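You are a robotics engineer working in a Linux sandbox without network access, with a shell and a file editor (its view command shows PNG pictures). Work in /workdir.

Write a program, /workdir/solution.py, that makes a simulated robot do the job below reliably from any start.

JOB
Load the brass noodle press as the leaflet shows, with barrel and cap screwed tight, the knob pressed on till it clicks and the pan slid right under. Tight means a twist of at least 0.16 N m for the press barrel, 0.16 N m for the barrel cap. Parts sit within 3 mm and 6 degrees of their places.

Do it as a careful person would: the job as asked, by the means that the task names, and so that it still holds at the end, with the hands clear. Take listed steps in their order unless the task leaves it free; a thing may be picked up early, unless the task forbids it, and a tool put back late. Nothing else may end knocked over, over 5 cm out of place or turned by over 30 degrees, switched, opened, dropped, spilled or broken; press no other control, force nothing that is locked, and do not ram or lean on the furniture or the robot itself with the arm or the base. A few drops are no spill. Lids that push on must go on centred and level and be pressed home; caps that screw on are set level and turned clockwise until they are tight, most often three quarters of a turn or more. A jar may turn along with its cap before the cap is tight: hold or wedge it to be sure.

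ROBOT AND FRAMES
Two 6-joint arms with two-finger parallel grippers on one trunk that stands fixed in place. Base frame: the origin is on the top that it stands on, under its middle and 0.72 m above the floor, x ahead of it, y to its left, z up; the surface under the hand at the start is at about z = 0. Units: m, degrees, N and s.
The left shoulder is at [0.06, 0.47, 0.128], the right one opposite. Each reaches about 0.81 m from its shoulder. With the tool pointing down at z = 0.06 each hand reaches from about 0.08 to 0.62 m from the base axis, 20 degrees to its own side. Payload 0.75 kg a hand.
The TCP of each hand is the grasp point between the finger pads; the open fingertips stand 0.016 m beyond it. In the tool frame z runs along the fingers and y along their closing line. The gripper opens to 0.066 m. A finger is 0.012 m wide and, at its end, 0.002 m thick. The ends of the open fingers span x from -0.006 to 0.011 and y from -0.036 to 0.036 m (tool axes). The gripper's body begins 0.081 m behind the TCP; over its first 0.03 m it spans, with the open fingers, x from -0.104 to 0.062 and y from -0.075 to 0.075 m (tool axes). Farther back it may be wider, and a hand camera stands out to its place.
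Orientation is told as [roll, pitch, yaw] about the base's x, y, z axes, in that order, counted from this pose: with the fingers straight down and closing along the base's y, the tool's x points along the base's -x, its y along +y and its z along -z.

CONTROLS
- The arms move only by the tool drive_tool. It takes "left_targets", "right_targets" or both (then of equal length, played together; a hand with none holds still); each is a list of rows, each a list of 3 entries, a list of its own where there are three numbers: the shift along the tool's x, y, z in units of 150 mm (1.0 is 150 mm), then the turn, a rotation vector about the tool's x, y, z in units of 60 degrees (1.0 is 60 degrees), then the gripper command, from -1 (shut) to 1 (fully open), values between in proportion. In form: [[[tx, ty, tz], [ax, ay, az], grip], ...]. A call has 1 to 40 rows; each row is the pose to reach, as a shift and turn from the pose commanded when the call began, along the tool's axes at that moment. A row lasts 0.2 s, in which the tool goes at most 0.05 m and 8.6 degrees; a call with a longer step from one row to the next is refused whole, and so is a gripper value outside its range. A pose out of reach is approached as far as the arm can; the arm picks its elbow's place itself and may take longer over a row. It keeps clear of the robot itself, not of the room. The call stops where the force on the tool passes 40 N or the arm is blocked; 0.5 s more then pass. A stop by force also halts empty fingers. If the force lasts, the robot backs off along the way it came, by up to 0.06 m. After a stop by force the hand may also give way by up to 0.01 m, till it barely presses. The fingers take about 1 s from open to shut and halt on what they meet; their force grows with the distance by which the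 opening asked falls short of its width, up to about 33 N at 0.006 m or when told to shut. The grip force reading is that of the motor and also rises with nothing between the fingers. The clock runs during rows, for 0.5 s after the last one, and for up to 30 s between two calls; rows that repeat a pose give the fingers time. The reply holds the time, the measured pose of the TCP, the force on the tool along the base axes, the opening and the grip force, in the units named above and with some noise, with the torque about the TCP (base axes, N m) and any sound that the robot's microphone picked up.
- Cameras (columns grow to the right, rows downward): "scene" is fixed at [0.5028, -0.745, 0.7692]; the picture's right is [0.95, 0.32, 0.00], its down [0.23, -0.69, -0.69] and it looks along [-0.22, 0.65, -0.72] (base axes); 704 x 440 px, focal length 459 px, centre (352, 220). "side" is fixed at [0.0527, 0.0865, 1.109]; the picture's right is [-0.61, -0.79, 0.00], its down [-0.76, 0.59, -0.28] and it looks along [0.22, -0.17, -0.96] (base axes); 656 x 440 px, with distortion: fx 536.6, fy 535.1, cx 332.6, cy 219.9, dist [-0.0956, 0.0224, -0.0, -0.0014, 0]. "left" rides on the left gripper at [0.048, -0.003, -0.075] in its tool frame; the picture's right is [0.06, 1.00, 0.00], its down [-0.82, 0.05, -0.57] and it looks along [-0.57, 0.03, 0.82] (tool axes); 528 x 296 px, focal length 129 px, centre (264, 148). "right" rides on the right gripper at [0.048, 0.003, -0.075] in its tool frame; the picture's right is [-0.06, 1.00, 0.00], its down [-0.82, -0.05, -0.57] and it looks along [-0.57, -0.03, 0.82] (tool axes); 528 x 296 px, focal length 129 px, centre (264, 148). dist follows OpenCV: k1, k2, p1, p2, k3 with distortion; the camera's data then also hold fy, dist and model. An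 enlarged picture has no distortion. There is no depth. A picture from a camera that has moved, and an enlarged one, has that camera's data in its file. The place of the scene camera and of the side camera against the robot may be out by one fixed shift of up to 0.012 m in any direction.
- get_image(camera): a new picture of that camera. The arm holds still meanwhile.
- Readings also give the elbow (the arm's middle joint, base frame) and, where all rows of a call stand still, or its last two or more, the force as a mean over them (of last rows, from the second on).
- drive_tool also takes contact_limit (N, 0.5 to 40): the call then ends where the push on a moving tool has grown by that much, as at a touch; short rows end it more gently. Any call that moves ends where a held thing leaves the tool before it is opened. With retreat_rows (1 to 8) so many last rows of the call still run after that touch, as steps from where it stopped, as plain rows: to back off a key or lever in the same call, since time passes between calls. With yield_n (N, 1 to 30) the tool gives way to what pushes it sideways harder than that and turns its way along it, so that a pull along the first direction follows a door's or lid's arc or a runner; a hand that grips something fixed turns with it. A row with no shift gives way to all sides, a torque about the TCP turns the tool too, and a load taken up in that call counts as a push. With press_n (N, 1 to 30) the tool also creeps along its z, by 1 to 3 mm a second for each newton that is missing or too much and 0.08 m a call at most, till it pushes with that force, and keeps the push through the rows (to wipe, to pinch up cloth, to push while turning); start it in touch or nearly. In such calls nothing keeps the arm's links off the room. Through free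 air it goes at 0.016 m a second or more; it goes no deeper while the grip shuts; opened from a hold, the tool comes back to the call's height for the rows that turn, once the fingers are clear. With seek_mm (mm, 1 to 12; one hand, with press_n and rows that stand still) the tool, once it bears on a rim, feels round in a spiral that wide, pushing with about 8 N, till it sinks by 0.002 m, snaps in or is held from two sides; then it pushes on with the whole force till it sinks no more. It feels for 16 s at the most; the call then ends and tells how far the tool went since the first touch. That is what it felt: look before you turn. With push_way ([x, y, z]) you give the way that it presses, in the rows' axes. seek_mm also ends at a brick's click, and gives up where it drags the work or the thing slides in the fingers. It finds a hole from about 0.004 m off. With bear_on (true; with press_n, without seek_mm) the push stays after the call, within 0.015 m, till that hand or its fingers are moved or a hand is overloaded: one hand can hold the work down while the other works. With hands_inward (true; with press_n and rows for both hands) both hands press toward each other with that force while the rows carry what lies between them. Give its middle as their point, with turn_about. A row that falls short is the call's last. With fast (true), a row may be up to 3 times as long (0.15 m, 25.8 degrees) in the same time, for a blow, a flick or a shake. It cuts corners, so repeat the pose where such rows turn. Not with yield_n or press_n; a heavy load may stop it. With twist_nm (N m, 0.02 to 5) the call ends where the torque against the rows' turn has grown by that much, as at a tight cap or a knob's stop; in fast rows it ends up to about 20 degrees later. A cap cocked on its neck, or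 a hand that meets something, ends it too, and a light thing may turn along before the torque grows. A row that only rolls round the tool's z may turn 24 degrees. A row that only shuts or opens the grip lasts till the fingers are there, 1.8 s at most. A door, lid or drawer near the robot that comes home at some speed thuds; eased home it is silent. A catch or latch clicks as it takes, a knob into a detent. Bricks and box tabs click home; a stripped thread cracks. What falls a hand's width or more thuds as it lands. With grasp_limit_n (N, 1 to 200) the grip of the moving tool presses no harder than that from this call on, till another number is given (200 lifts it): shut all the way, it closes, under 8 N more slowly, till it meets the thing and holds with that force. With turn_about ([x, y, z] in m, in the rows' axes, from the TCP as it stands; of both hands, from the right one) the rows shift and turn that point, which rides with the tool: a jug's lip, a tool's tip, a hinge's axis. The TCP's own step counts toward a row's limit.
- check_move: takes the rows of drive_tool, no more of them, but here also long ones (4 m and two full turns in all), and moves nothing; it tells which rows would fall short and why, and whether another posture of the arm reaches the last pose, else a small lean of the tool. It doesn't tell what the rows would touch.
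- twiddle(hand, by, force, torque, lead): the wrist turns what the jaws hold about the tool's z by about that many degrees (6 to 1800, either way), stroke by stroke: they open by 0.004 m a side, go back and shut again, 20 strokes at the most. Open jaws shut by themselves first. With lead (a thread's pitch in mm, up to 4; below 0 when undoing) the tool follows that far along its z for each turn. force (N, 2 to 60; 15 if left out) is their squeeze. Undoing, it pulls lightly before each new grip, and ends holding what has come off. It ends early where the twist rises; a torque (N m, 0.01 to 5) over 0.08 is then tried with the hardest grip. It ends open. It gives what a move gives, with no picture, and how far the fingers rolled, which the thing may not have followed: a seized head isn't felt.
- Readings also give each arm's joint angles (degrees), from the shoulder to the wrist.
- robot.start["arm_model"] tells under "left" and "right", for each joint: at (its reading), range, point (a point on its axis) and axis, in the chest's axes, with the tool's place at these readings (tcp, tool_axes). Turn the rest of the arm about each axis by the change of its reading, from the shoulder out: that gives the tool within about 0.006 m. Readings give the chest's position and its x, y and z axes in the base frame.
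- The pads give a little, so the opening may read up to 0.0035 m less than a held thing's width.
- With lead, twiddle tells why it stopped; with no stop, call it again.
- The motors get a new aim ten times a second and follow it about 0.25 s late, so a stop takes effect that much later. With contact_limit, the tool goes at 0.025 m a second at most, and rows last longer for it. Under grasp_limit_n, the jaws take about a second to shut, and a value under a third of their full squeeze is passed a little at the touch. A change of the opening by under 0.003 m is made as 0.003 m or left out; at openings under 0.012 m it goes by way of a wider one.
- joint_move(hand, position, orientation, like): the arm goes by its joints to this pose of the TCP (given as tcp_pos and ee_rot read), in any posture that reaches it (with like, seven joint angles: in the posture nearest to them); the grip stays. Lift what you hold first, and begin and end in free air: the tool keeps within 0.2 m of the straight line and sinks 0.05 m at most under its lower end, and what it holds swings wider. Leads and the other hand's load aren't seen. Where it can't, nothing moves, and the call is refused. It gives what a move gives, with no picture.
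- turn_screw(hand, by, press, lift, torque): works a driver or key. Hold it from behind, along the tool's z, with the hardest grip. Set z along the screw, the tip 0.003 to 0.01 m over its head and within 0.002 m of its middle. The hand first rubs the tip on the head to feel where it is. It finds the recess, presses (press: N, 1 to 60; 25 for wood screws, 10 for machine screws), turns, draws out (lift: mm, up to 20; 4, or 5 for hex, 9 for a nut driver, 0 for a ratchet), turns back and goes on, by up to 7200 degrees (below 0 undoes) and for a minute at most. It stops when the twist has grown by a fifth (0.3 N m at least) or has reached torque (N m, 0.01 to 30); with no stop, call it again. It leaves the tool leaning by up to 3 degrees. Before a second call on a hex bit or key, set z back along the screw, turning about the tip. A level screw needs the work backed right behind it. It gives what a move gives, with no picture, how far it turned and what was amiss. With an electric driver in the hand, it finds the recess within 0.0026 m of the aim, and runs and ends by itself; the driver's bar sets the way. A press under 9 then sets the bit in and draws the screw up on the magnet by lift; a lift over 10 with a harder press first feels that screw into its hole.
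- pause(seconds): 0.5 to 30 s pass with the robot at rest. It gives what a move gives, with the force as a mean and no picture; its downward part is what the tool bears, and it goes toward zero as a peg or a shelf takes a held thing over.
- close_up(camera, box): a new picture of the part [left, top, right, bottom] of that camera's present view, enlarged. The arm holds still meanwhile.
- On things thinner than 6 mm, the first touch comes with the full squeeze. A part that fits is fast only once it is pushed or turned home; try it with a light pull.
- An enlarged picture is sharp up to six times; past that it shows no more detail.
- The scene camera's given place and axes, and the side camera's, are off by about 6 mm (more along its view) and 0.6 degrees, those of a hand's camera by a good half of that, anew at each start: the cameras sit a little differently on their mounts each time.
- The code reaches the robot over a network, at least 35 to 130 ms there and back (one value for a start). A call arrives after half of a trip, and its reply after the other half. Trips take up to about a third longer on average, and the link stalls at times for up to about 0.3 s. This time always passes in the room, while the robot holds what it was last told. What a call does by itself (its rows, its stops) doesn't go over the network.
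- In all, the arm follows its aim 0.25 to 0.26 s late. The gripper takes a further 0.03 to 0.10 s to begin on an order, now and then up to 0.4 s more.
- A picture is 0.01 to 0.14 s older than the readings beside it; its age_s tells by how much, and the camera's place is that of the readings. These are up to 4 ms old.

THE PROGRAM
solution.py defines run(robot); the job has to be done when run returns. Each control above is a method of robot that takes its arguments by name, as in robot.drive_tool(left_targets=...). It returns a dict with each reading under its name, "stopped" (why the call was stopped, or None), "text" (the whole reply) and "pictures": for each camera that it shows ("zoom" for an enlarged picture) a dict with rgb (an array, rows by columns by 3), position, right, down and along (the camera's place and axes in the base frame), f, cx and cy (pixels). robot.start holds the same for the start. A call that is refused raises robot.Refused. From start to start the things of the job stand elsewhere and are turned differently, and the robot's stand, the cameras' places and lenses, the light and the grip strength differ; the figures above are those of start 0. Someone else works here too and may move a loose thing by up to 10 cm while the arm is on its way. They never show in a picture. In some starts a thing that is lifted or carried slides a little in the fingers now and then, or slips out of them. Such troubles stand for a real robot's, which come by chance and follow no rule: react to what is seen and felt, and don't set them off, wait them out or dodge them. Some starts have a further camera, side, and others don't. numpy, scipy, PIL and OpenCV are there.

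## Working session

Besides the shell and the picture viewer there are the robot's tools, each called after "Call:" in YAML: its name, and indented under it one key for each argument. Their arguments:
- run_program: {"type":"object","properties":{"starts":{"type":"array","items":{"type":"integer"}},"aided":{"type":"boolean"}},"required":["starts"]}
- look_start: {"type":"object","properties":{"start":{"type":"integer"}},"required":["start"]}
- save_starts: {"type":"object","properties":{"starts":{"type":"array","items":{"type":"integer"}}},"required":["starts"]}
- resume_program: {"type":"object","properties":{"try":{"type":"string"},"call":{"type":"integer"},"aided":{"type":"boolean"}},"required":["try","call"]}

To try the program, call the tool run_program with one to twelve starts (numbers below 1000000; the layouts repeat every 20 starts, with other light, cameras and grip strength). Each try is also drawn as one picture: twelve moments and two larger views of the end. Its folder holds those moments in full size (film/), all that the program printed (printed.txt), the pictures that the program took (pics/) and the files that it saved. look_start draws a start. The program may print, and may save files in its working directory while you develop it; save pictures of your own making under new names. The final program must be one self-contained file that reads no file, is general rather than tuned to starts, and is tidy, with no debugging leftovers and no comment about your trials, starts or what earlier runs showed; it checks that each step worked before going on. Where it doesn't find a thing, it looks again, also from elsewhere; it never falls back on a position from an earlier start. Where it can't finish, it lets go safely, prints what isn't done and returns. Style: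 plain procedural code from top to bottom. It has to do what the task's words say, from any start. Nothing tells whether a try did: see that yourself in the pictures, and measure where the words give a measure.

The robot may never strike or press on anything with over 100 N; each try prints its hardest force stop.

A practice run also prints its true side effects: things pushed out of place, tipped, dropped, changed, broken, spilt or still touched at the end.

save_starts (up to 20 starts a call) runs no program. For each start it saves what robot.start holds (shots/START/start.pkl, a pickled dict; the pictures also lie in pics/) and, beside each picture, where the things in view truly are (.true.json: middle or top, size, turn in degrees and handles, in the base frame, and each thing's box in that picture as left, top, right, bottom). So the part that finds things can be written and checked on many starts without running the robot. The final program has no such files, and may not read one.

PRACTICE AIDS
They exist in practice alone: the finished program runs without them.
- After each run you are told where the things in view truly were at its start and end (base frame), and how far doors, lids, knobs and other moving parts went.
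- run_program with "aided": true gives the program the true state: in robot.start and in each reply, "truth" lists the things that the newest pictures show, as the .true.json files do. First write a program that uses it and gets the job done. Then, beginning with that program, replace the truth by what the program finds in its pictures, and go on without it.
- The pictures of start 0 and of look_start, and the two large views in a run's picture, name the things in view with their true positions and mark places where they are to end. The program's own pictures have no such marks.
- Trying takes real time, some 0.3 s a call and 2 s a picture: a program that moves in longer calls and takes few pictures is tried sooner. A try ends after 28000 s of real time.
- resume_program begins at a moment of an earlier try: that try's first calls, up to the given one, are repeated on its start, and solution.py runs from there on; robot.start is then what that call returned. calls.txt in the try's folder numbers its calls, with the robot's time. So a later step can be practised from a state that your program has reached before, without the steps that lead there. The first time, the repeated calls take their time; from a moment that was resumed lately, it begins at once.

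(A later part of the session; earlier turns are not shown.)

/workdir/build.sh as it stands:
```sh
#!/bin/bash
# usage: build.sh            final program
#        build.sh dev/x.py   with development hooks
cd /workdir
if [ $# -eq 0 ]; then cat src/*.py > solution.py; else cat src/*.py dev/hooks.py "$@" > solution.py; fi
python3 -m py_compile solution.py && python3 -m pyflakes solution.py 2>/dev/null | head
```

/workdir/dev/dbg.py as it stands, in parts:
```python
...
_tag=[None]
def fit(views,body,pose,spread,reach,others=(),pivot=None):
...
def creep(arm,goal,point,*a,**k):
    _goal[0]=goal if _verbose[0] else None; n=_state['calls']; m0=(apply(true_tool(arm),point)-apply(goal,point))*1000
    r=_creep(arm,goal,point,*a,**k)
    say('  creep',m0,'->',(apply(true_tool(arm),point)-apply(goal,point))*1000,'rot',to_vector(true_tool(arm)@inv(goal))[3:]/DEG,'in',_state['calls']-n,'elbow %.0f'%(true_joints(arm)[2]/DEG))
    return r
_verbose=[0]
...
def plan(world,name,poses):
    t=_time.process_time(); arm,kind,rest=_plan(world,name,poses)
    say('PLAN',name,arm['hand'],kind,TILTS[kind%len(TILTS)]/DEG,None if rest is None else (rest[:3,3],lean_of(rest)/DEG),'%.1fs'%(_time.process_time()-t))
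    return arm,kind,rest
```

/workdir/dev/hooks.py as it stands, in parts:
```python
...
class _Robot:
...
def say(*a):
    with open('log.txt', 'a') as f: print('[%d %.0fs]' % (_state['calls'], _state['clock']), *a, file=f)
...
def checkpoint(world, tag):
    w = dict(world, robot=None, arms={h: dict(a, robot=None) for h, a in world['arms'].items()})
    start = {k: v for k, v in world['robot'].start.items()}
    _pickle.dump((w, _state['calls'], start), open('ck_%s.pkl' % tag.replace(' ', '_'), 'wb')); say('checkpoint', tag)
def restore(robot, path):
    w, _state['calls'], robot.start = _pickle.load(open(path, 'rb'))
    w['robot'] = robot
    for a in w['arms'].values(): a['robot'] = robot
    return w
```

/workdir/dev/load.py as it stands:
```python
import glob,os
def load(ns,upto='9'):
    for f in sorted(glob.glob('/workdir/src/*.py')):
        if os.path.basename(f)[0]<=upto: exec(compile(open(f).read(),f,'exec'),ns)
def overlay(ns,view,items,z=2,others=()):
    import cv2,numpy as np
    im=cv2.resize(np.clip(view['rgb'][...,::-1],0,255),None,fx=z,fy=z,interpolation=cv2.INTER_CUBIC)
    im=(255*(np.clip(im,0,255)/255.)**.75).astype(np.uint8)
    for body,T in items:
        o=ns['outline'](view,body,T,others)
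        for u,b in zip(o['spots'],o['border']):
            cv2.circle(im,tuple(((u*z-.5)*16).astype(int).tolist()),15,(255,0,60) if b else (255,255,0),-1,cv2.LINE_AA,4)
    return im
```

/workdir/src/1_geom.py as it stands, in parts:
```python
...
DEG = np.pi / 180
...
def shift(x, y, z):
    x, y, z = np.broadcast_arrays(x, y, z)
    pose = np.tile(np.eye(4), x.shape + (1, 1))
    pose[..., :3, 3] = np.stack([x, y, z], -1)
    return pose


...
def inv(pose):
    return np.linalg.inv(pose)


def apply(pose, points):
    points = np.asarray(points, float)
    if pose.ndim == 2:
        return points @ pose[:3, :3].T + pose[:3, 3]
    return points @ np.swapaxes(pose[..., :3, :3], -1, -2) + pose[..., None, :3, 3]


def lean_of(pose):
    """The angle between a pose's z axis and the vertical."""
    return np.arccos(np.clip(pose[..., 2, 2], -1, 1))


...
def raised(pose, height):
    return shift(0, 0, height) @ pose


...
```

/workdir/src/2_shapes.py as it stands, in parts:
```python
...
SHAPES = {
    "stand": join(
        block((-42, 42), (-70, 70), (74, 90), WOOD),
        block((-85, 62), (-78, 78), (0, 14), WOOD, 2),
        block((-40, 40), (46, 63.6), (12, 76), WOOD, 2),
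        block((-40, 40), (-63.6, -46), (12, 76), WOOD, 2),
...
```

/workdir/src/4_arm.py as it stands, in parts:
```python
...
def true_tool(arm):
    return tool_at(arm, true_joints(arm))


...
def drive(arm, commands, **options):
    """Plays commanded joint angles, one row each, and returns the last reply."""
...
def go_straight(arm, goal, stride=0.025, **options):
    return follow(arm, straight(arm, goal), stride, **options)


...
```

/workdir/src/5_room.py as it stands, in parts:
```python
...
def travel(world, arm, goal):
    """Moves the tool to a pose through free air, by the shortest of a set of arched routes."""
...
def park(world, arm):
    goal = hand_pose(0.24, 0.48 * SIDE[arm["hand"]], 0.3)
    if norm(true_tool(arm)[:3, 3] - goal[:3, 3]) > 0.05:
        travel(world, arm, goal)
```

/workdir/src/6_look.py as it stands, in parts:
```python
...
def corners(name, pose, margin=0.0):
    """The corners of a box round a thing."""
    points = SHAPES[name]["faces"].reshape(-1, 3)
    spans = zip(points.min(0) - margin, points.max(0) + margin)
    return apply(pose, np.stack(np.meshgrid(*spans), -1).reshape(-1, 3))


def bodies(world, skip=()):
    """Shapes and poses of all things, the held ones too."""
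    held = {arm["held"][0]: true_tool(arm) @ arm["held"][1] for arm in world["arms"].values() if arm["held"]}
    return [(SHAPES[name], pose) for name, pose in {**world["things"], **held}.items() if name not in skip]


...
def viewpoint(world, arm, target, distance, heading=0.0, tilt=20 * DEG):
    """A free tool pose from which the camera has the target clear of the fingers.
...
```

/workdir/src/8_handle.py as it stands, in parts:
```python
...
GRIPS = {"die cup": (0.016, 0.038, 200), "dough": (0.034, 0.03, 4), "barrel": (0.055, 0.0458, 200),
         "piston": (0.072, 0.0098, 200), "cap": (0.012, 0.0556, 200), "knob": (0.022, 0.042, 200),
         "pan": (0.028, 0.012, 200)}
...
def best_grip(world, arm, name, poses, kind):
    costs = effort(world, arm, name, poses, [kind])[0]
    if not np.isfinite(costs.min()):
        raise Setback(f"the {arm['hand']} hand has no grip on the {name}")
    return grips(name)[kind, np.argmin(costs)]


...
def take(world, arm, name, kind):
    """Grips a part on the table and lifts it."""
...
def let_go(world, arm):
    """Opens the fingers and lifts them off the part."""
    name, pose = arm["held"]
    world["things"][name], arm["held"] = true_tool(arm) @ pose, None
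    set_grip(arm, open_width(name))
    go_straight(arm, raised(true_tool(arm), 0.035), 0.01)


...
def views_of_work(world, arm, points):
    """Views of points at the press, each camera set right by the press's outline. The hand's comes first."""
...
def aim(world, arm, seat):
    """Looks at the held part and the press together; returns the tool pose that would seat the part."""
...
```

```bash
cd /workdir && cat src/5_room.py src/6_look.py src/7_find.py
```

```text
# ---------------------------------------------------------------- keeping clear

def rod(radius, low, high):
    return (-radius, radius, -radius, radius, low, high, radius)


# Hulls are boxes (x from, to, y from, to, z from, to) with upright edges rounded by a radius.
HULLS = {
    "stand": [(-42, 42, -70, 70, 74, 90, 0), (-85, 62, -78, 78, 0, 14, 0), (-40, 40, 46, 64, 0, 90, 0),
              (-40, 40, -64, -46, 0, 90, 0), (-15, 15, -105, 105, 0, 9, 0), rod(23.5, 90, 97)],
    "die cup": [rod(19, 0, 17)],
    "dough": [rod(15, 0, 45)],
    "barrel": [rod(28, 0, 14.4), rod(23, 0, 80)],
    "piston": [rod(19, 0, 11), rod(5, 0, 88)],
    "cap": [rod(28, 0, 16.4)],
    "knob": [rod(14, 0, 15), rod(21, 15, 31)],
    "pan": [(-50, 50, -43, 43, 0, 40, 9), (-99, -50, -6, 6, 18, 38, 0)],
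    "leaflet": [(0, 120, -210, 210, 0, 306, 0)],
    "saucer": [rod(43, 0, 6)],
    "colander": [rod(85, 0, 45), rod(105, 0, 80), rod(122, 80, 125), rod(150, 115, 127)],
    "pole": [rod(22, 0, 900)],
    "pole foot": [rod(47, 0, 45), rod(33, 0, 85)],
    "arm base": [rod(105, 0, 25), rod(70, 0, 170)],
}
POLE = shift(0, 0, 0.04) @ turn(Y, -15 * DEG)
PAD = np.array([0.0027, 0, 0.009])


def hand_balls(opening):
    """Balls (x, y, z, radius) that fill the gripper, in the tool frame."""
    balls = [(x, y, -90, 19) for x in (-12, 12) for y in range(-57, 58, 19)]
    balls += [(47, y, z, 17) for y in (-9, 9) for z in (-82, -103)]
    balls += [(x, y, z, 24) for x in (-45, -70, -96) for y in (-14, 14) for z in (-112, -138)]
    balls += [(0, 0, z, 42) for z in (-130, -165, -200)]
    for z in np.linspace(14.3, -70, 13):
        low, high, thick = (np.interp(z, FINGER[:, 0], column) for column in FINGER.T[1:])
        balls += [(x, side * (opening / MM / 2 + y), z, 1) for x in np.linspace(low + 1, high - 1, 3)
                  for y in (1, thick - 1) for side in (1, -1)]
    return np.array(balls) * MM


def load_balls(name, pose):
    """Balls of no size over the skin of a held thing."""
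    edges = SHAPES[name]["edges"]
    points = np.concatenate([edges[:, 0], edges.mean(1)])
    points = apply(pose, points[np.unique(np.round(points / 0.012), axis=0, return_index=True)[1]])
    return np.c_[points, np.zeros(len(points))]


def distance_to(points, name, pose):
    """The distance of points from a thing's hull, below 0 inside it."""
    local, nearest = apply(inv(pose), points) / MM, np.inf
    for *spans, radius in HULLS[name]:
        low, high = np.reshape(spans, (3, 2)).T
        beyond = abs(local - (low + high) / 2) - (high - low) / 2 + [radius, radius, 0]
        across = norm(np.maximum(beyond[..., :2], 0)) + np.minimum(beyond[..., :2].max(-1), 0) - radius
        both = np.stack([across, beyond[..., Z]], -1)
        nearest = np.minimum(nearest, norm(np.maximum(both, 0)) + np.minimum(both.max(-1), 0))
    return nearest * MM


def obstacles(world, skip=()):
    fixed = [("pole", POLE), ("pole foot", np.eye(4))]
    fixed += [("arm base", shift(*arm["shoulder"][:2], 0)) for arm in world["arms"].values()]
    return fixed + [(name, pose) for name, pose in world["things"].items() if name not in skip]


def clearance(world, arm, joints, balls, skip=()):
    """For each set of true joint angles, the least gap between arm and room."""
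    forearm, tool = links(arm, np.atleast_2d(joints))
    points = np.concatenate([apply(tool, balls[:, :3]), apply(forearm, np.outer([0.1, 0.17, 0.24], [0, 0, 1]))], 1)
    radii = np.r_[balls[:, 3], [0.04] * 3]
    gaps = points[..., Z] + 0.006 * (radii < 0.002)
    for name, pose in obstacles(world, skip):
        near = norm(points - pose[:3, 3]).min(1) < norm(np.abs(HULLS[name]).max(0)[:6].reshape(3, 2).max(1)) * MM + 0.1
        gaps[near] = np.minimum(gaps[near], distance_to(points[near], name, pose))
    return np.minimum((gaps - radii).min(1), 0.05)


def arm_balls(arm):
    balls = hand_balls(arm["opening"])
    return balls if arm["held"] is None else np.concatenate([balls, load_balls(*arm["held"])])


def travel(world, arm, goal):
    """Moves the tool to a pose through free air, by the shortest of a set of arched routes."""
    first, last = true_joints(arm), joints_for(arm, goal)
    if slack(arm, last) < -2 * DEG:
        raise Setback(f"the {arm['hand']} arm cannot reach the place")
    balls = arm_balls(arm)
    ends = clearance(world, arm, np.array([first, last]), balls)

    def arched(share, rise, back):
        joints = first + share * (last - first)
        outward = np.array([np.cos(joints[0]), np.sin(joints[0])])
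        return joints_for(arm, shift(*-back * outward, rise) @ tool_at(arm, joints))

    arches = [(rise, back) for rise in (0.04, 0.09, 0.15, 0.22) for back in (0, 0.07, 0.15)]
    routes = [[]] + [[arched(share, *arch)] for share in (0.05, 0.5, 0.95) for arch in arches]
    routes += [[arched(0.02, *one), arched(0.98, *other)] for one in arches for other in arches]
    routes = [np.array([first, *route, last]) for route in routes]
    routes = [route for route in routes if np.all(slack(arm, route[1:-1]) > 0)]
    for route in sorted(routes, key=lambda route: norm(np.diff(route[:, :5], axis=0)).sum()):
        path = np.array([step for pair in zip(route, route[1:]) for step in steps_between(arm, *pair, 0.02)])
        spots = tool_at(arm, path)[:, :3, 3]
        needed = np.minimum(*[gap - 0.002 + 0.1 * norm(spots - tool_at(arm, end)[:3, 3])
                              for gap, end in zip(ends, (first, last))])
        if np.all(clearance(world, arm, path, balls) > np.minimum(needed, 0.025)):
            return follow(arm, route[1:], 0.045 if arm["held"] is None else 0.035)
    raise Setback(f"the {arm['hand']} arm has no free way")


def park(world, arm):
    goal = hand_pose(0.24, 0.48 * SIDE[arm["hand"]], 0.3)
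    if norm(true_tool(arm)[:3, 3] - goal[:3, 3]) > 0.05:
        travel(world, arm, goal)


# ---------------------------------------------------------------- looking

RING = np.array([0, 0, 0.097])


def corners(name, pose, margin=0.0):
    """The corners of a box round a thing."""
    points = SHAPES[name]["faces"].reshape(-1, 3)
    spans = zip(points.min(0) - margin, points.max(0) + margin)
    return apply(pose, np.stack(np.meshgrid(*spans), -1).reshape(-1, 3))


def bodies(world, skip=()):
    """Shapes and poses of all things, the held ones too."""
    held = {arm["held"][0]: true_tool(arm) @ arm["held"][1] for arm in world["arms"].values() if arm["held"]}
    return [(SHAPES[name], pose) for name, pose in {**world["things"], **held}.items() if name not in skip]


def post(radius, low, high):
    return lathe([(0, low), (radius, low), (radius, high), (0, high)], ROBOT, 10)


def robot_covers(world, looking=None):
    """Rough bodies of the robot, but for the arm whose camera is looking."""
    covers = [(post(48, 0, 45), np.eye(4)), (post(24, 0, 620), POLE),
              (block((-150, -90), (-70, 70), (660, 750), ROBOT), np.eye(4))]
    for arm in world["arms"].values():
        joints = true_joints(arm)
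        forearm, tool = links(arm, joints)
        upper_arm = shift(*arm["shoulder"]) @ turn(Z, joints[0]) @ turn(Y, joints[1])
        covers += [(post(*size), shift(*arm["shoulder"][:2], 0)) for size in [(112, 0, 22), (72, 0, 160)]]
        if arm is not looking:
            covers += [(post(42, 0, 320), upper_arm), (post(52, -70, 110), forearm), (post(32, 110, 320), forearm),
                       (post(58, -210, -65), tool), (block((-115, 0), (-30, 30), (-155, -90), ROBOT), tool),
                       (fingers(arm["opening"]), tool)]
    return covers


def enlarge(robot, camera, pose, points):
    """A new picture of the part of the camera's view that holds the points, or of all of it."""
    lens = view_of(robot.start["pictures"][camera], pose, np.float32(1))
    low, high = np.zeros(2), lens["size"]
    if points is not None:
        spots = np.clip(project(lens, points), low, high)
        size = lens["size"] * np.clip(np.max((np.ptp(spots, axis=0) + 8) / lens["size"]), 1 / 6, 1)
        low = np.clip((spots.min(0) + spots.max(0) - size) / 2, 0, lens["size"] - size)
        high = low + size
    return robot.close_up(camera=camera, box=[float(value) for value in (*low, *high)])["pictures"]["zoom"]


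def look(world, arm, points=None):
    """A view from the hand's camera, enlarged round the points."""
    camera = arm["camera"] @ arm["mount"]
    picture = enlarge(arm["robot"], arm["hand"], true_tool(arm) @ camera, points)
    read = joints_for(arm, told_pose(picture) @ inv(arm["camera"]))
    tool = tool_at(arm, read + arm["offsets"])
    covers = robot_covers(world, arm) + [(fingers(arm["opening"]), tool)]
    return dict(view_of(picture, tool @ camera, arm["cast"], covers), read=read, tool=tool)


def look_fixed(world, camera, points=None):
    """A view from a fixed camera, enlarged round the points."""
    pose, cast_of_camera = world["cameras"][camera]
    return view_of(enlarge(world["robot"], camera, pose, points), pose, cast_of_camera, robot_covers(world))


def viewpoint(world, arm, target, distance, heading=0.0, tilt=20 * DEG):
    """A free tool pose from which the camera has the target clear of the fingers.

    Heading (counted from the arm's own direction) and tilt are kept as nearly as can be.
    """
    bearing = np.arctan2(*(target - arm["shoulder"])[[Y, X]])
    headings, tilts = np.mgrid[-120:121:15, 0:71:7].reshape(2, -1) * DEG
    sight = arm["camera"][:3, 3] + distance * np.array([-np.sin(10 * DEG), 0, np.cos(10 * DEG)])
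    poses = shift(*target) @ hand_pose(0, 0, 0, bearing + headings, tilts) @ shift(*-sight)
    joints = joints_for(arm, poses)
    good = (slack(arm, joints) > 3 * DEG) & (clearance(world, arm, joints, arm_balls(arm)) > 0.03)
    if not good.any():
        raise Setback(f"the {arm['hand']} arm has no place to look from")
    return poses[good][np.argmin(np.hypot(headings - heading, 2 * (tilts - tilt))[good])]


def calibrate(world):
    """Finds the stand's place, the joints' offsets and the cameras' mounts that best explain all sightings."""
    arms, stand = list(world["arms"].values()), world["things"]["stand"]
    scales = np.r_[[1.2 * DEG] * 3, [3 * DEG] * 3, [3 * MM] * 3, [0.35 * DEG] * 3]

    def placed(values):
        return shift(*values[:2], 0) @ stand @ turn(Z, values[2])

    def misses(values):
        rows = [values[:3] / [0.03, 0.03, 0.2]]
        for arm, own in zip(arms, values[3:].reshape(-1, 12)):
            camera = arm["camera"] @ from_vector(own[6:])
            rows.append(own / scales)
            if arm["tips"] is not None:
                rows.append((apply(inv(camera), PAD) - arm["tips"]) / (0.5 * MM))
            if arm["sightings"]:
                read, seen, weight = map(np.array, zip(*arm["sightings"]))
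                errors = inv(placed(values) @ shift(*RING)) @ tool_at(arm, read + own[:6]) @ camera @ seen
                errors = np.c_[errors[:, :3, 3], Rotation.from_matrix(errors[:, :3, :3]).as_rotvec()]
                errors = np.einsum("nij,nj->ni", weight, errors)
                rows.append((errors / (1 + norm(errors)[:, None] ** 2 / 25) ** 0.25).ravel())
        return np.concatenate(rows)

    begin = np.concatenate([np.zeros(3)] + [np.r_[arm["offsets"], to_vector(arm["mount"])] for arm in arms])
    values = least_squares(misses, begin, x_scale=0.01, max_nfev=12).x
    for arm, own in zip(arms, values[3:].reshape(-1, 12)):
        arm["offsets"], arm["mount"] = own[:6], from_vector(own[6:])
    change = placed(values) @ inv(stand)
    world["things"] = {name: change @ pose for name, pose in world["things"].items()}
    world["cameras"] = {name: (change @ pose, gains) for name, (pose, gains) in world["cameras"].items()}


def fit_stand(world, view, rough=False):
    """Fits the stand to a view, whose camera may be centimetres off if rough."""
    stand, others = world["things"]["stand"], bodies(world, ["stand"])
    if rough:
        stand = slide(view, SHAPES["stand"], stand, 0.08, open_part(view, others))[0]
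    spread = np.array([0.01, 0.01, 0.01, 0.03, 0.03, 0.03]) * (3 if rough else 0.5)
    return fit([view], SHAPES["stand"], stand, spread, 0.02 if rough else 0.004, others, stand @ shift(*RING))


def sight_stand(world, arm, rough=False):
    """Looks at the stand and learns from it where the hand is. Tells whether it saw the stand."""
    view = look(world, arm, corners("stand", world["things"]["stand"], 0.04 if rough else 0.003))
    found = fit_stand(world, view, rough)
    if found["score"] < 0.5 or found["count"] < 60:
        return False
    doubt = np.linalg.inv(found["known"]) + np.diag([0.25 * MM] * 3 + [0.1 * DEG] * 3) ** 2
    weight = np.linalg.cholesky(np.linalg.inv(doubt)).T
    arm["sightings"].append((view["read"], inv(view["pose"]) @ found["pose"] @ shift(*RING), weight))
    calibrate(world)
    return True


def sight_fingers(world, arm):
    """Measures where the camera has the open fingers' pads."""
    tips = fingers(arm["opening"], FINGER[-2:], BLACK)
    view = look(world, arm, apply(true_tool(arm), [(0.012, y, -0.005) for y in (-0.046, 0.046)]))
    view["covers"] = [(fingers(arm["opening"], FINGER[:-1], BLACK), view["tool"])]
    found = fit([view], tips, view["tool"], [0.004] * 3 + [0.003] * 3, 0.004, pivot=view["tool"] @ shift(*PAD))
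    if found["score"] > 0.35:
        arm["tips"] = apply(inv(view["pose"]) @ found["pose"], PAD)


def find_stand(view):
    """The best fit of the stand to a view's patches of wood."""
    usable, best = open_part(view, []), dict(score=0.0)
    for place, width in patches(view, WOOD, usable, 0.06):
        for heading in (0, 20 * DEG, -20 * DEG) if width > 0.05 else ():
            pose, match = slide(view, SHAPES["stand"], shift(*place[:2], 0) @ turn(Z, heading), 0.1, usable)
            found = fit([view], SHAPES["stand"], pose, [0.03, 0.03, 0.02, 0.03, 0.03, 0.2], 0.02)
            if match > 0.3 and found["score"] > best["score"]:
                best = found
    return best


def register_camera(world, camera):
    """Corrects a fixed camera's pose by where it sees the stand."""
    stand, (pose, cast_of_camera) = world["things"]["stand"], world["cameras"][camera]
    found = fit([look_fixed(world, camera, corners("stand", stand, 0.02))], SHAPES["stand"], stand,
                [0.015] * 3 + [0.01] * 3, 0.02, bodies(world, ["stand"]))
    if found["score"] > 0.45:
        world["cameras"][camera] = stand @ inv(found["pose"]) @ pose, cast_of_camera


def get_bearings(world):
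    """Finds the stand, and by it the true places of both hands and of all cameras."""
    arms = list(world["arms"].values())
    for arm in arms:
        reset_command(arm)
        park(world, arm)
    found = max((find_stand(look_fixed(world, camera)) for camera in world["cameras"]), key=lambda f: f["score"])
    for arm, x in [(arm, x) for x in (0.3, 0.18, 0.42) for arm in arms]:
        if found["score"] < 0.55:
            travel(world, arm, viewpoint(world, arm, np.array([x, 0, 0.05]), 0.4))
            found = find_stand(look(world, arm))
            park(world, arm)
    if found["score"] < 0.55:
        raise Setback("the stand is nowhere to be seen")
    world["things"]["stand"] = shift(*found["pose"][:2, 3], 0) @ turn(Z, heading_of(found["pose"]))
    for arm in arms:
        sight_fingers(world, arm)
        for distance, heading, tilt in [(0.36, 0, 25), (0.3, 60, 14), (0.25, 0, 0), (0.27, -50, 28), (0.22, 0, 42),
                                        (0.32, 30, 35), (0.32, -30, 7), (0.3, 0, 21)]:
            if len(arm["sightings"]) < 5:
                target = apply(world["things"]["stand"], [0, 0, 0.06])
                travel(world, arm, viewpoint(world, arm, target, distance, heading * DEG, tilt * DEG))
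                sight_stand(world, arm, rough=len(arm["sightings"]) < 3)
        if len(arm["sightings"]) < 3:
            raise Setback(f"the {arm['hand']} camera does not make out the stand")
        park(world, arm)
    for camera in world["cameras"]:
        register_camera(world, camera)


def new_world(robot):
    cameras = {name: (told_pose(picture), colour_cast(picture))
               for name, picture in robot.start["pictures"].items() if name not in SIDE}
    return dict(robot=robot, arms={hand: new_arm(robot, hand) for hand in SIDE}, cameras=cameras, things={},
                fitted=[])


# ---------------------------------------------------------------- finding things

ON_TABLE = np.array([0.01, 0.01, 0.0005, 0.003, 0.003, 0.3])
# Things of no telling colour are found by their level edges, at these heights.
RIMS = {"pan": (0.039,), "colander": (0.125,), "leaflet": (0.0, 0.264)}
CELL, FIRST_CELL, CELLS = 0.0025, np.array([-0.2, -0.75]), (460, 600)
# Places (x, y, heading, tilt) from which the left hand overlooks the table; the right one mirrors them.
LOOKOUTS = [[(0.3, 0.32, 90, 0), (0.3, 0.22, 90, 24)],
            [(0.15, 0.2, 30, 0), (0.38, 0.15, 120, 10)],
            [(0.2, 0.4, 0, 15), (0.2, 0.12, 60, 20)]]
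PARTS = ["die cup", "dough", "barrel", "piston", "cap", "knob", "pan"]


def edge_field(views, masks, height):
    """The views' edges laid on a level plane, as a map of cosine and sine of twice their direction."""
    cells = np.stack(np.meshgrid(*map(np.arange, CELLS)), -1) * CELL + FIRST_CELL
    total, count = 0, 1.0
    for view, mask in zip(views, masks):
        near = apply(inv(view["pose"]), np.dstack([cells, np.full(cells.shape[:2], height)]))
        spots = pixels(view, near)
        seen = np.uint8(np.all((spots > 0) & (spots < view["size"]), -1) & (near[..., Z] > 0.03)) * sample(mask, spots)
        seen = cv2.erode(seen, np.ones((3, 3), np.uint8))
        light = sample(cv2.GaussianBlur(np.log(view["rgb"][..., 2] + 20), (0, 0), 1), spots)
        dy, dx = np.gradient(light)
        total = total + np.dstack([dx * dx - dy * dy, 2 * dx * dy]) * (seen / (dx * dx + dy * dy + 0.06 ** 2))[..., None]
        count = count + seen
    return cv2.GaussianBlur(np.float32(total / count[..., None]), (0, 0), 1.2)


def rim_guesses(views, masks, name):
    """The poses at which most of a thing's level edges lie on the views' edges."""
    body, lean = SHAPES[name], LEANS[name][0]
    fields, found = [edge_field(views, masks, height) for height in RIMS[name]], []
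    for heading in {"pan": range(0, 360, 6), "leaflet": range(-24, 25, 2)}.get(name, [0]):
        edges = apply(at_rest(name, (0, 0), lean, heading * DEG), body["edges"][body["sharp"]])
        half, votes = int(abs(edges[..., :2]).max() / CELL) + 2, 0
        for field, height in zip(fields, RIMS[name]):
            stencil = np.zeros((2 * half + 1, 2 * half + 1, 2), np.float32)
            for ends in edges[np.all(abs(edges[..., Z] - height) < 0.002, 1)][..., :2]:
                twice = 2 * np.arctan2(*(ends[1] - ends[0])[::-1])
                if norm(ends[1] - ends[0]) > 0.004:
                    cv2.line(stencil, *np.round(ends / CELL + half).astype(int).tolist(), (-np.cos(twice), -np.sin(twice)))
            votes = votes + sum(cv2.filter2D(field[..., k], -1, stencil[..., k], borderType=cv2.BORDER_CONSTANT)
                                for k in range(2)) / np.sum(stencil ** 2) / len(fields)
        for _ in range(2):
            _, vote, _, cell = cv2.minMaxLoc(votes)
            found.append((at_rest(name, np.array(cell) * CELL + FIRST_CELL, lean, heading * DEG), vote))
            cv2.circle(votes, cell, 16, 0, -1)
    return found


def paint_guesses(views, masks, name, leans):
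    """Poses at which a thing would match patches of its paint, from the views that show each patch best."""
    body, groups, found = SHAPES[name], [], []
    size = norm(np.ptp(body["faces"], axis=(0, 1)))
    height = 0.005 if name == "piston" else apply(at_rest(name, (0, 0), leans[0]), middle_of(name))[Z]
    seen = [(norm(place - view["pose"][:3, 3]) / view["f"], k, place) for k, view in enumerate(views)
            for place, width in patches(view, body["paint"][0], masks[k], height) if 0.18 < width / size < 0.9]
    for _, k, place in sorted(seen, key=lambda entry: entry[0]):
        near = [group for group in groups if norm(group[0][1] - place) < 0.3 * size]
        if near:
            near[0].append((k, place))
        else:
            groups.append([(k, place)])
    for k, place in [entry for group in groups for entry in group[:2]]:
        for lean in leans:
            slid = [slide(views[k], body, at_rest(name, place, lean, heading * DEG), 0.3 * size, masks[k])
                    for heading in range(0, 360, 30 if lean % 180 else 360)]
            found += sorted(slid, key=lambda entry: -entry[1])[:3]
    return found


def alike(name, one, other):
    """Tells whether two poses of a thing are nearly the same."""
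    points = np.array([(0, 0, 0), 2 * middle_of(name)] + [(-0.1, 0, 0)] * (name == "pan"))
    return norm(apply(one, points) - apply(other, points)).max() < 0.2 * norm(np.ptp(SHAPES[name]["faces"], axis=(0, 1)))


def search(world, views, name, leans=None):
    """The fit of a thing on the table that the views bear out best, with its merit (1 at best)."""
    body, others = SHAPES[name], bodies(world, [name, "saucer"])
    masks = [open_part(view, bodies(world, [name]) if name == "piston" else others) for view in views]
    guesses = rim_guesses(views, masks, name) if name in RIMS else paint_guesses(views, masks, name, leans or LEANS[name])
    best, tried = dict(merit=0.0), []
    for pose, match in sorted(guesses, key=lambda guess: -guess[1]):
        if len(tried) == 6 or match < 0.05 or any(alike(name, pose, other) for other in tried):
            continue
        tried.append(pose)
        showing = [k for k, view in enumerate(views) if paint_match(view, body, pose, 0, masks[k])[2] > 0.25]
        if showing:
            found = fit([views[k] for k in showing], body, pose, ON_TABLE, 0.03 if name == "leaflet" else 0.008, others)
            if name not in RIMS:
                matches = [paint_match(views[k], body, found["pose"], 0.003, masks[k]) for k in showing]
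                match = sum(table.max() for table, _, _ in matches) / (sum(share for _, _, share in matches) + 0.2)
            found["match"] = match
            found["merit"] = 0.5 * (match + found["score"])
            best = max(best, found, key=lambda entry: entry["merit"])
    return best


def overview(world, step):
    """Views of the whole table from the fixed cameras and from both hands; each step looks from other places."""
    views = [look_fixed(world, camera, tile) for camera in world["cameras"] for tile in
             [None] + [[(x, y + side, 0) for x in (0, 0.6) for side in (-0.27, 0.27)] for y in (-0.25, 0.25)]]
    for hand, arm in world["arms"].items():
        for x, y, heading, tilt in LOOKOUTS[step % len(LOOKOUTS)]:
            try:
                travel(world, arm, hand_pose(x, y * SIDE[hand], 0.3, -heading * DEG * SIDE[hand], tilt * DEG))
            except Setback:
                continue
            views += [look(world, arm, apply(true_tool(arm), [(u, v * k, 0.225) for u in (0.11, -0.12) for v in (-0.06, 0.33)]))
                      for k in (-1, 1)]
        park(world, arm)
    return views


def survey(world, names):
    """Finds the named things on the table. For a missing part it looks again from elsewhere."""
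    for name in names:
        world["things"].pop(name, None)
    views = []
    for step in range(len(LOOKOUTS)):
        views += overview(world, step)
        for name in names:
            if name not in world["things"]:
                found = search(world, views, name, LEANS[name][:1] if step == 0 and name != "dough" else None)
                if found["merit"] > 0.34:
                    world["things"][name] = found["pose"]
        if all(name in world["things"] for name in names if name in PARTS):
            return
```

```bash
cd /workdir && cat src/8_handle.py dev/hooks.py dev/dbg.py dev/exp5.py dev/exp6.py
```

```text
# ---------------------------------------------------------------- planning grips

# For each part: height of the pads on its axis, its width there, and the grip's force.
GRIPS = {"die cup": (0.016, 0.038, 200), "dough": (0.034, 0.03, 4), "barrel": (0.055, 0.0458, 200),
         "piston": (0.072, 0.0098, 200), "cap": (0.012, 0.0556, 200), "knob": (0.022, 0.042, 200),
         "pan": (0.028, 0.012, 200)}
TILTS, SPINS = np.arange(-90, 91, 7.5) * DEG, np.arange(0, 360, 15) * DEG


def grips(name):
    """Tool poses in a part's frame, by kind and spin. The spins of one kind hold a round part alike."""
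    return hand_pose(0, 0, GRIPS[name][0], SPINS[None], TILTS[:, None]) @ shift(*-PAD)


def open_width(name):
    return min(GRIPS[name][1] + 0.03, OPEN)


def effort(world, arm, name, poses, kinds=slice(None)):
    """How awkward each grip is for taking a part through the poses; inf where it cannot."""
    tools = np.array([pose @ grips(name)[kinds] for pose in poses])
    joints = joints_for(arm, tools)
    room, tilt = slack(arm, joints).min(0), lean_of(tools[0] @ DOWN)
    good = (room > 1 * DEG) & (np.abs(np.diff(joints, axis=0)).max((0, -1)) < 60 * DEG) & (tilt < 80 * DEG)
    gaps = np.zeros(room.shape)
    if good.any():
        gaps[good] = clearance(world, arm, joints[:, good].reshape(-1, 6), hand_balls(open_width(name)),
                               [name]).reshape(len(tools), -1).min(0)
    cost = (ramp(room, 15 * DEG, 0) ** 2 + 2 * ramp(joints[..., 2].min(0), 70 * DEG, 17 * DEG) ** 2
            + 2 * ramp(gaps, 0.025, 0) ** 2 + tilt ** 2 + 3 * abs(tools[0, ..., Z, Y])
            + 0.1 * abs(joints[0, ..., 3]) + 0.1 * abs(joints[0, ..., 5]))
    return np.where(good & (gaps > 0.002), cost, np.inf)


def lifting(pose):
    return [pose, raised(pose, 0.05)]


def efforts(world, name, poses):
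    """The least effort for each arm and kind of grip."""
    return np.array([effort(world, arm, name, poses).min(1) for arm in world["arms"].values()])


def free_spots(world, name):
    """Places on the table with room for a part and a hand, the roomiest first."""
    spots = np.stack(np.meshgrid(np.arange(0.1, 0.46, 0.02), np.arange(-0.4, 0.41, 0.02), [0.0]), -1).reshape(-1, 3)
    gaps = np.min([distance_to(spots, *thing) for thing in obstacles(world, [name])], 0)
    chosen = []
    for k in np.argsort(0.15 * abs(spots[:, Y]) + 0.1 * abs(spots[:, X] - 0.22) - np.minimum(gaps, 0.11)):
        if gaps[k] > 0.03 + middle_of(name)[Z] and all(norm(spots[k] - spot) > 0.09 for spot in chosen):
            chosen.append(spots[k])
    return chosen[:7]


def plan(world, name, poses):
    """Chooses arm and kind of grip to take a part through the poses.

    Where no single grip does that well, it also gives a place to put the part down on the way.
    """
    pose = world["things"][name]
    first, last = efforts(world, name, lifting(pose)), efforts(world, name, poses)
    costs, rest = first + last, None
    least = costs.min()
    for lean in (0, *[lean for lean in LEANS[name] if abs(lean - 90) < 30 and lean_of(pose) > 45 * DEG]):
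        for spot in free_spots(world, name)[:4 if lean else None] if least > first.min() + last.min() + 3 else ():
            for heading in range(0, 360, 45 if lean else 360):
                place = at_rest(name, spot, lean, heading * DEG)
                between = efforts(world, name, lifting(place))
                total = (first + between).min() + (between + last).min() + 1
                if total < least:
                    least, costs, rest = total, first + between, place
    if not np.isfinite(least):
        raise Setback(f"no hand can take the {name} from where it is")
    which, kind = np.unravel_index(np.argmin(costs), costs.shape)
    return list(world["arms"].values())[which], kind, rest


def best_grip(world, arm, name, poses, kind):
    costs = effort(world, arm, name, poses, [kind])[0]
    if not np.isfinite(costs.min()):
        raise Setback(f"the {arm['hand']} hand has no grip on the {name}")
    return grips(name)[kind, np.argmin(costs)]


# ---------------------------------------------------------------- taking and leaving

def refit(world, arm, name, reach):
    """Looks at a part and corrects its pose, which may be off by reach."""
    body, pose, others = SHAPES[name], world["things"][name], bodies(world, [name])
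    view = look(world, arm, corners(name, pose, 1.5 * reach))
    if reach > 0.005:
        pose = slide(view, body, pose, reach, open_part(view, bodies(world, [name, "saucer"])))[0]
    found = fit([view], body, pose, [reach, reach, 0.4 * reach, 0.008, 0.008, 0.15], 0.5 * reach, others)
    if found["score"] < 0.4:
        raise Setback(f"the {name} is not where it was")
    world["things"][name] = found["pose"]


def see_load(world, arm):
    """Measures how the held part sits in the fingers."""
    name, pose = arm["held"]
    view = look(world, arm, corners(name, true_tool(arm) @ pose, 0.008))
    found = fit([view], SHAPES[name], view["tool"] @ pose, [0.003, 0.001, 0.003, 0.015, 0.06, 0.03], 0.004,
                pivot=view["tool"] @ shift(*PAD))
    if found["score"] > 0.4:
        arm["held"] = name, inv(view["tool"]) @ found["pose"]
    return found["score"] > 0.4


def reach_round(world, arm, name, grip):
    """Brings the open fingers down on both sides of a part, looking at it on the way."""
    things = world["things"]
    tool = things[name] @ grip
    above = corners(name, things[name])[:, Z].max() - apply(tool, PAD)[Z] + 0.02
    arm["asked"] = open_width(name)
    travel(world, arm, raised(tool, above + 0.015))
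    for height, reach in [(above, 0.005), (0.008, 0.004)]:
        refit(world, arm, name, reach)
        creep(arm, raised(things[name] @ grip, height), PAD, step=0.004)
    refit(world, arm, name, 0.003)
    if creep(arm, things[name] @ grip, PAD) > 0.003:
        raise Setback(f"the fingers do not get round the {name}")


def take(world, arm, name, kind):
    """Grips a part on the table and lifts it."""
    things = world["things"]
    tool = things[name] @ best_grip(world, arm, name, lifting(things[name]), kind)
    bearing = np.arctan2(*(tool[:3, 3] - arm["shoulder"])[[Y, X]])
    heading = (heading_of(tool @ DOWN) - bearing + np.pi) % (2 * np.pi) - np.pi
    arm["asked"] = OPEN
    travel(world, arm, viewpoint(world, arm, apply(things[name], middle_of(name)), 0.22, heading, lean_of(tool @ DOWN)))
    refit(world, arm, name, 0.02)
    grip = best_grip(world, arm, name, lifting(things[name]), kind)
    reach_round(world, arm, name, grip)
    pose = inv(true_tool(arm)) @ things[name]
    set_grip(arm, 0, GRIPS[name][2])
    if abs(arm["opening"] + 0.0015 - GRIPS[name][1]) > 0.004:
        raise Setback(f"the fingers missed the {name}")
    arm["held"] = name, shift(0, -apply(pose @ grip, PAD)[Y], 0) @ pose
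    del things[name]
    go_straight(arm, raised(true_tool(arm), 0.04), 0.01)
    see_load(world, arm)


def let_go(world, arm):
    """Opens the fingers and lifts them off the part."""
    name, pose = arm["held"]
    world["things"][name], arm["held"] = true_tool(arm) @ pose, None
    set_grip(arm, open_width(name))
    go_straight(arm, raised(true_tool(arm), 0.035), 0.01)


# ---------------------------------------------------------------- fitting parts together

def press_so_far(world):
    """The stand and the parts fitted to it, as one body in the stand's frame."""
    things = world["things"]
    return join(SHAPES["stand"], *[moved(SHAPES[name], inv(things["stand"]) @ things[name]) for name in world["fitted"]])


def views_of_work(world, arm, points):
    """Views of points at the press, each camera set right by the press's outline. The hand's comes first."""
    stand, press = world["things"]["stand"], press_so_far(world)
    others = bodies(world, ["stand", *world["fitted"]])
    views = []
    for camera in [None, *world["cameras"]]:
        view = look(world, arm, points) if camera is None else look_fixed(world, camera, points)
        found = fit([view], press, stand, [0.002] * 3 + [0.006] * 3, 0.003, others, shift(*np.mean(points, 0)))
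        view["error"] = stand @ inv(found["pose"]) if found["score"] > 0.35 else np.eye(4)
        view["pose"] = view["error"] @ view["pose"]
        view["covers"] = [(body, view["error"] @ pose) for body, pose in view["covers"]]
        if camera is None or found["score"] > 0.35:
            views.append(view)
    return views


def aim(world, arm, seat):
    """Looks at the held part and the press together; returns the tool pose that would seat the part."""
    name, pose = arm["held"]
    points = np.concatenate([corners(name, true_tool(arm) @ pose, 0.01), corners(name, seat, 0.025)])
    views = views_of_work(world, arm, points)
    tool = views[0]["error"] @ true_tool(arm)
    found = fit(views, SHAPES[name], tool @ pose, [0.002, 0.001, 0.002, 0.01, 0.03, 0.02], 0.003,
                bodies(world, [name]), tool @ shift(*PAD))
    if found["score"] < 0.35:
        raise Setback(f"the {name} does not show in the fingers")
    arm["held"] = name, inv(tool) @ found["pose"]
    spin = heading_of(levelled(inv(seat) @ found["pose"]))
    return inv(views[0]["error"]) @ seat @ turn(Z, spin) @ inv(arm["held"][1])


# ================= development hooks (not part of the final program)
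import os as _os, pickle as _pickle, sys as _sys, time as _time, copy as _copy
_sys.path.insert(0, '/workdir/dev')
from load import overlay as _overlay
np.set_printoptions(precision=2, suppress=True, linewidth=200)
_state = dict(calls=0, clock=0.0, n=0, truth={}, views=[])

class _Robot:
    def __init__(self, robot): self._r = robot; self.start = robot.start; self.Refused = robot.Refused; _note(robot.start)
    def __getattr__(self, name):
        f = getattr(self._r, name)
        def g(**k):
            _state['calls'] += 1
            r = f(**k); _note(r)
            if r.get('stopped') or 'heard' in r['text'].lower() or 'sound' in r['text'].lower() or name in ('twiddle',) or 'press_n' in k:
                say('  <%s> %s' % (name, _short(r)))
            return r
        return g
def _short(r):
    return ' | '.join(l for l in r['text'].split('\n') if not l.startswith(('left_', 'right_', 'chest', 'clock', 'truth')))[:600] + ' stopped=%s' % r.get('stopped')
def _note(r):
    _state['clock'] = r.get('clock', _state['clock'])
    for t in r.get('truth') or []: _state['truth'][t['name']] = t
def say(*a):
    with open('log.txt', 'a') as f: print('[%d %.0fs]' % (_state['calls'], _state['clock']), *a, file=f)
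def snap(view, items, tag, others=()):
    _state['n'] += 1
    im = _overlay(globals(), view, items, 2 if view['size'][0] < 600 else 1.5, others)
    cv2.imwrite('ov_%03d_%s.jpg' % (_state['n'], tag.replace(' ', '_')), im, [cv2.IMWRITE_JPEG_QUALITY, 88])
def slim(view):
    return dict(view, rgb=view['rgb'].astype(np.float16), maps={})
def checkpoint(world, tag):
    w = dict(world, robot=None, arms={h: dict(a, robot=None) for h, a in world['arms'].items()})
    start = {k: v for k, v in world['robot'].start.items()}
    _pickle.dump((w, _state['calls'], start), open('ck_%s.pkl' % tag.replace(' ', '_'), 'wb')); say('checkpoint', tag)
def restore(robot, path):
    w, _state['calls'], robot.start = _pickle.load(open(path, 'rb'))
    w['robot'] = robot
    for a in w['arms'].values(): a['robot'] = robot
    return w
_fit=fit
_tag=[None]
def fit(views,body,pose,spread,reach,others=(),pivot=None):
    f=_fit(views,body,pose,spread,reach,others,pivot)
    if _tag[0]:
        name=[n for n in SHAPES if SHAPES[n] is body]
        name=name[0] if name else 'work'
        m=np.zeros(3) if name in SHAPES else apply(inv(pose),pivot[:3,3]) if pivot is not None else RING
        say(' fit',name,'%.2f n%d'%(f['score'],f['count']),'moved',(apply(f['pose'],m)-apply(pose,m))*1000,to_vector(f['pose']@inv(pose))[3:]/DEG,'sd',np.sqrt(np.diag(np.linalg.inv(f['known'])))*np.r_[[1000]*3,[1/DEG]*3])
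        if _tag[0]>1:
            for v in views: snap(v,[(body,f['pose'])],name,others)
    return f
_steer=steer
def steer(arm,move,point):
    r=_steer(arm,move,point)
    if _tag[0] and _goal[0] is not None:
        g=_goal[0]; say('   steer',np.array(move)*1000,'->',(apply(true_tool(arm),point)-apply(g,point))*1000,'rot',to_vector(true_tool(arm)@inv(g))[3:]/DEG,'Fz %.0f'%r[arm['hand']+'_ft_force'][2])
    return r
_creep=creep; _goal=[None]
def creep(arm,goal,point,*a,**k):
    _goal[0]=goal if _verbose[0] else None; n=_state['calls']; m0=(apply(true_tool(arm),point)-apply(goal,point))*1000
    r=_creep(arm,goal,point,*a,**k)
    say('  creep',m0,'->',(apply(true_tool(arm),point)-apply(goal,point))*1000,'rot',to_vector(true_tool(arm)@inv(goal))[3:]/DEG,'in',_state['calls']-n,'elbow %.0f'%(true_joints(arm)[2]/DEG))
    return r
_verbose=[0]
_plan=plan
def plan(world,name,poses):
    t=_time.process_time(); arm,kind,rest=_plan(world,name,poses)
    say('PLAN',name,arm['hand'],kind,TILTS[kind%len(TILTS)]/DEG,None if rest is None else (rest[:3,3],lean_of(rest)/DEG),'%.1fs'%(_time.process_time()-t))
    return arm,kind,rest
def run(robot):
    robot=_Robot(robot); world=restore(robot,'/workdir/runs/014_start2/ck_die.pkl'); _tag[0]=1
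    S=world['things']['stand']; world['things']['die cup']=S@shift(0,0,.09); world['fitted']=['die cup']
    for name,zs,gate,top in (('dough',.092,.107,.107),('barrel',.09,.097,.137)):
        seat=S@shift(0,0,zs); way=[raised(seat,.005),raised(seat,top-zs+.025)]
        arm,kind,rest=plan(world,name,way)
        for a in world['arms'].values():
            if a is not arm: park(world,a)
        take(world,arm,name,kind); say('held',apply(arm['held'][1],[0,0,GRIPS[name][0]])*1000,arm['opening'])
        grip=best_grip(world,arm,name,way,kind)
        travel(world,arm,way[1]@grip)
        _verbose[0]=1
        goal=aim(world,arm,seat); foot=arm['held'][1][:3,3]
        go_straight(arm,raised(goal,top-zs+.012),.008)
        creep(arm,raised(goal,gate-zs+.007),foot,step=.003)
        _tag[0]=2
        goal=aim(world,arm,seat); foot=arm['held'][1][:3,3]
        _tag[0]=1
        creep(arm,raised(goal,.002 if name=='dough' else -.003),foot,gate-zs)
        _verbose[0]=0
        checkpoint(world,name+'_held')
        let_go(world,arm); say(name,(inv(S)@world['things'][name])[:3,3]*1000,lean_of(world['things'][name])/DEG)
        world['things'][name]=seat; world['fitted'].append(name)
        checkpoint(world,name)
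    for c in world['cameras']: look_fixed(world,c,corners('barrel',seat,.02))
def run(robot):
    robot=_Robot(robot); world=restore(robot,'/workdir/runs/020_start2/ck_screwed.pkl'); _tag[0]=1
    arm=world['arms']['right']; P=world['things']['barrel']; goal=true_tool(arm)
    def roll(a,step=20,**k):
        n=int(abs(a)/step)+1
        r=drive(arm,[arm['command']+np.eye(6)[5]*a*DEG*(i+1)/n for i in range(n)],**k)
        say('roll %.1f lag %.2f'%(arm['read'][5]/DEG,(arm['command']-arm['read'])[5]/DEG),(true_tool(arm)[:3,3]-goal[:3,3])*1000,'lean %.1f'%(lean_of(true_tool(arm)@DOWN)/DEG),r['right_ft_force'],r['right_moment'],r['right_grip_width'],r['right_gripper_force'])
        return r
    roll(-160-arm['command'][5]/DEG)
    set_grip(arm,0,200)
    checkpoint(world,'grip4')
    roll(60)
    while arm['command'][5]<150*DEG:
        r=roll(5)
        if abs(r['right_moment'][2])>.13: break
    checkpoint(world,'snug')
    for i in range(30):
        r=roll(1.5)
        if abs(r['right_moment'][2])>1.5: break
    set_grip(arm,OPEN)
    checkpoint(world,'screwed')
```

View /workdir/start0/pics/000_scene.png

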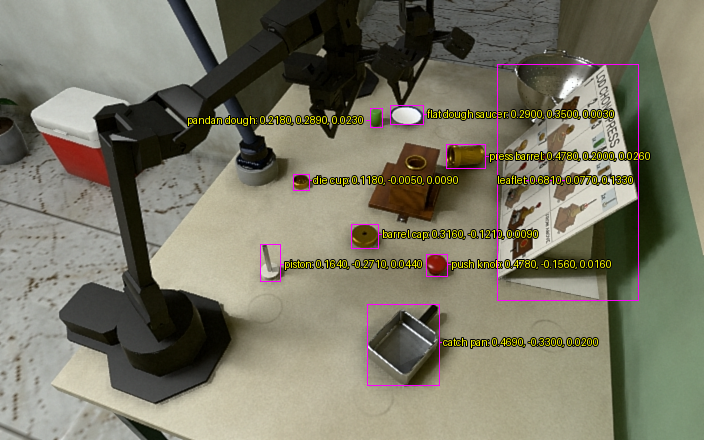

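```bash
cd /workdir && cat > dev/exp7.py <<'EOF'
def run(robot):
    robot=_Robot(robot); world=restore(robot,'/workdir/runs/021_start2/ck_screwed.pkl'); _tag[0]=1
    S=world['things']['stand']; world['things']['barrel']=S@shift(0,0,.09)
    arm=world['arms']['right']
    t=true_tool(arm)
    drive(arm,[arm['command']*[1,1,1,1,1,k] for k in np.linspace(1,0,10)])
    travel(world,arm,viewpoint(world,arm,apply(S,[0,0,.15]),.25))
    name,zs,gate='piston',.138,.170
    seat=S@shift(0,0,zs); way=[raised(seat,.0),raised(seat,gate-zs+.025)]
    arm,kind,rest=plan(world,name,way)
    for a in world['arms'].values():
        if a is not arm: park(world,a)
    _tag[0]=2
    take(world,arm,name,kind); say('held',apply(arm['held'][1],[0,0,GRIPS[name][0]])*1000,arm['opening'])
    grip=best_grip(world,arm,name,way,kind)
    travel(world,arm,way[1]@grip)
    _verbose[0]=1
    goal=aim(world,arm,seat); foot=arm['held'][1][:3,3]
    go_straight(arm,raised(goal,gate-zs+.012),.008)
    creep(arm,raised(goal,gate-zs+.007),foot,step=.003)
    goal=aim(world,arm,seat); foot=arm['held'][1][:3,3]
    creep(arm,raised(goal,.002),foot,gate-zs-.002)
    _verbose[0]=0
    checkpoint(world,name+'_held')
    let_go(world,arm); say(name,(inv(S)@world['things'][name])[:3,3]*1000,lean_of(world['things'][name])/DEG)
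    views=views_of_work(world,arm,corners(name,seat,.02))
    f=fit(views,SHAPES[name],seat,[.002,.002,.004,.05,.05,.01],.005,bodies(world,[name]),seat)
    say('piston at',(inv(S)@f['pose'])[:3,3]*1000,apply(inv(S)@f['pose'],[0,0,.088])*1000)
    world['things'][name]=f['pose']; world['fitted'].append(name)
    checkpoint(world,name)
EOF
./build.sh dev/dbg.py dev/exp7.py
```

```text
(no output)
```

Call:
resume_program:
  try: "021_start2"
  call: 356

```text
start 2: the program ran to its end; ended at 402 s after 48 calls; force stops 0; side effects: none; picture: runs/022_start2/film.png
truly, at the start (base frame, m): die cup middle [0.16, 0.015, 0.009], turned -82.0 degrees; pandan dough middle [0.336, 0.281, 0.023], turned 105.0 degrees; piston middle [0.132, -0.195, 0.044], turned 1.0 degrees; catch pan middle [0.414, -0.344, 0.02], turned 8.0 degrees; press barrel middle [0.321, 0.177, 0.026], turned 78.0 degrees; barrel cap middle [0.217, -0.149, 0.009], turned -159.0 degrees; push knob middle [0.334, -0.193, 0.016], turned 24.0 degrees; leaflet middle [0.565, 0.0, 0.133], turned -91.0 degrees; flat dough saucer middle [0.24, 0.3, 0.003], turned -90.0 degrees
truly, at the end (base frame, m): piston middle [0.33, 0.0, 0.182], turned -12.0 degrees; catch pan middle [0.414, -0.344, 0.02], turned 8.0 degrees; press barrel middle [0.33, 0.0, 0.13], turned 150.0 degrees; barrel cap middle [0.217, -0.149, 0.009], turned -159.0 degrees; push knob middle [0.334, -0.193, 0.016], turned 24.0 degrees; leaflet middle [0.565, 0.0, 0.133], turned -91.0 degrees; flat dough saucer middle [0.24, 0.3, 0.003], turned -90.0 degrees
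```

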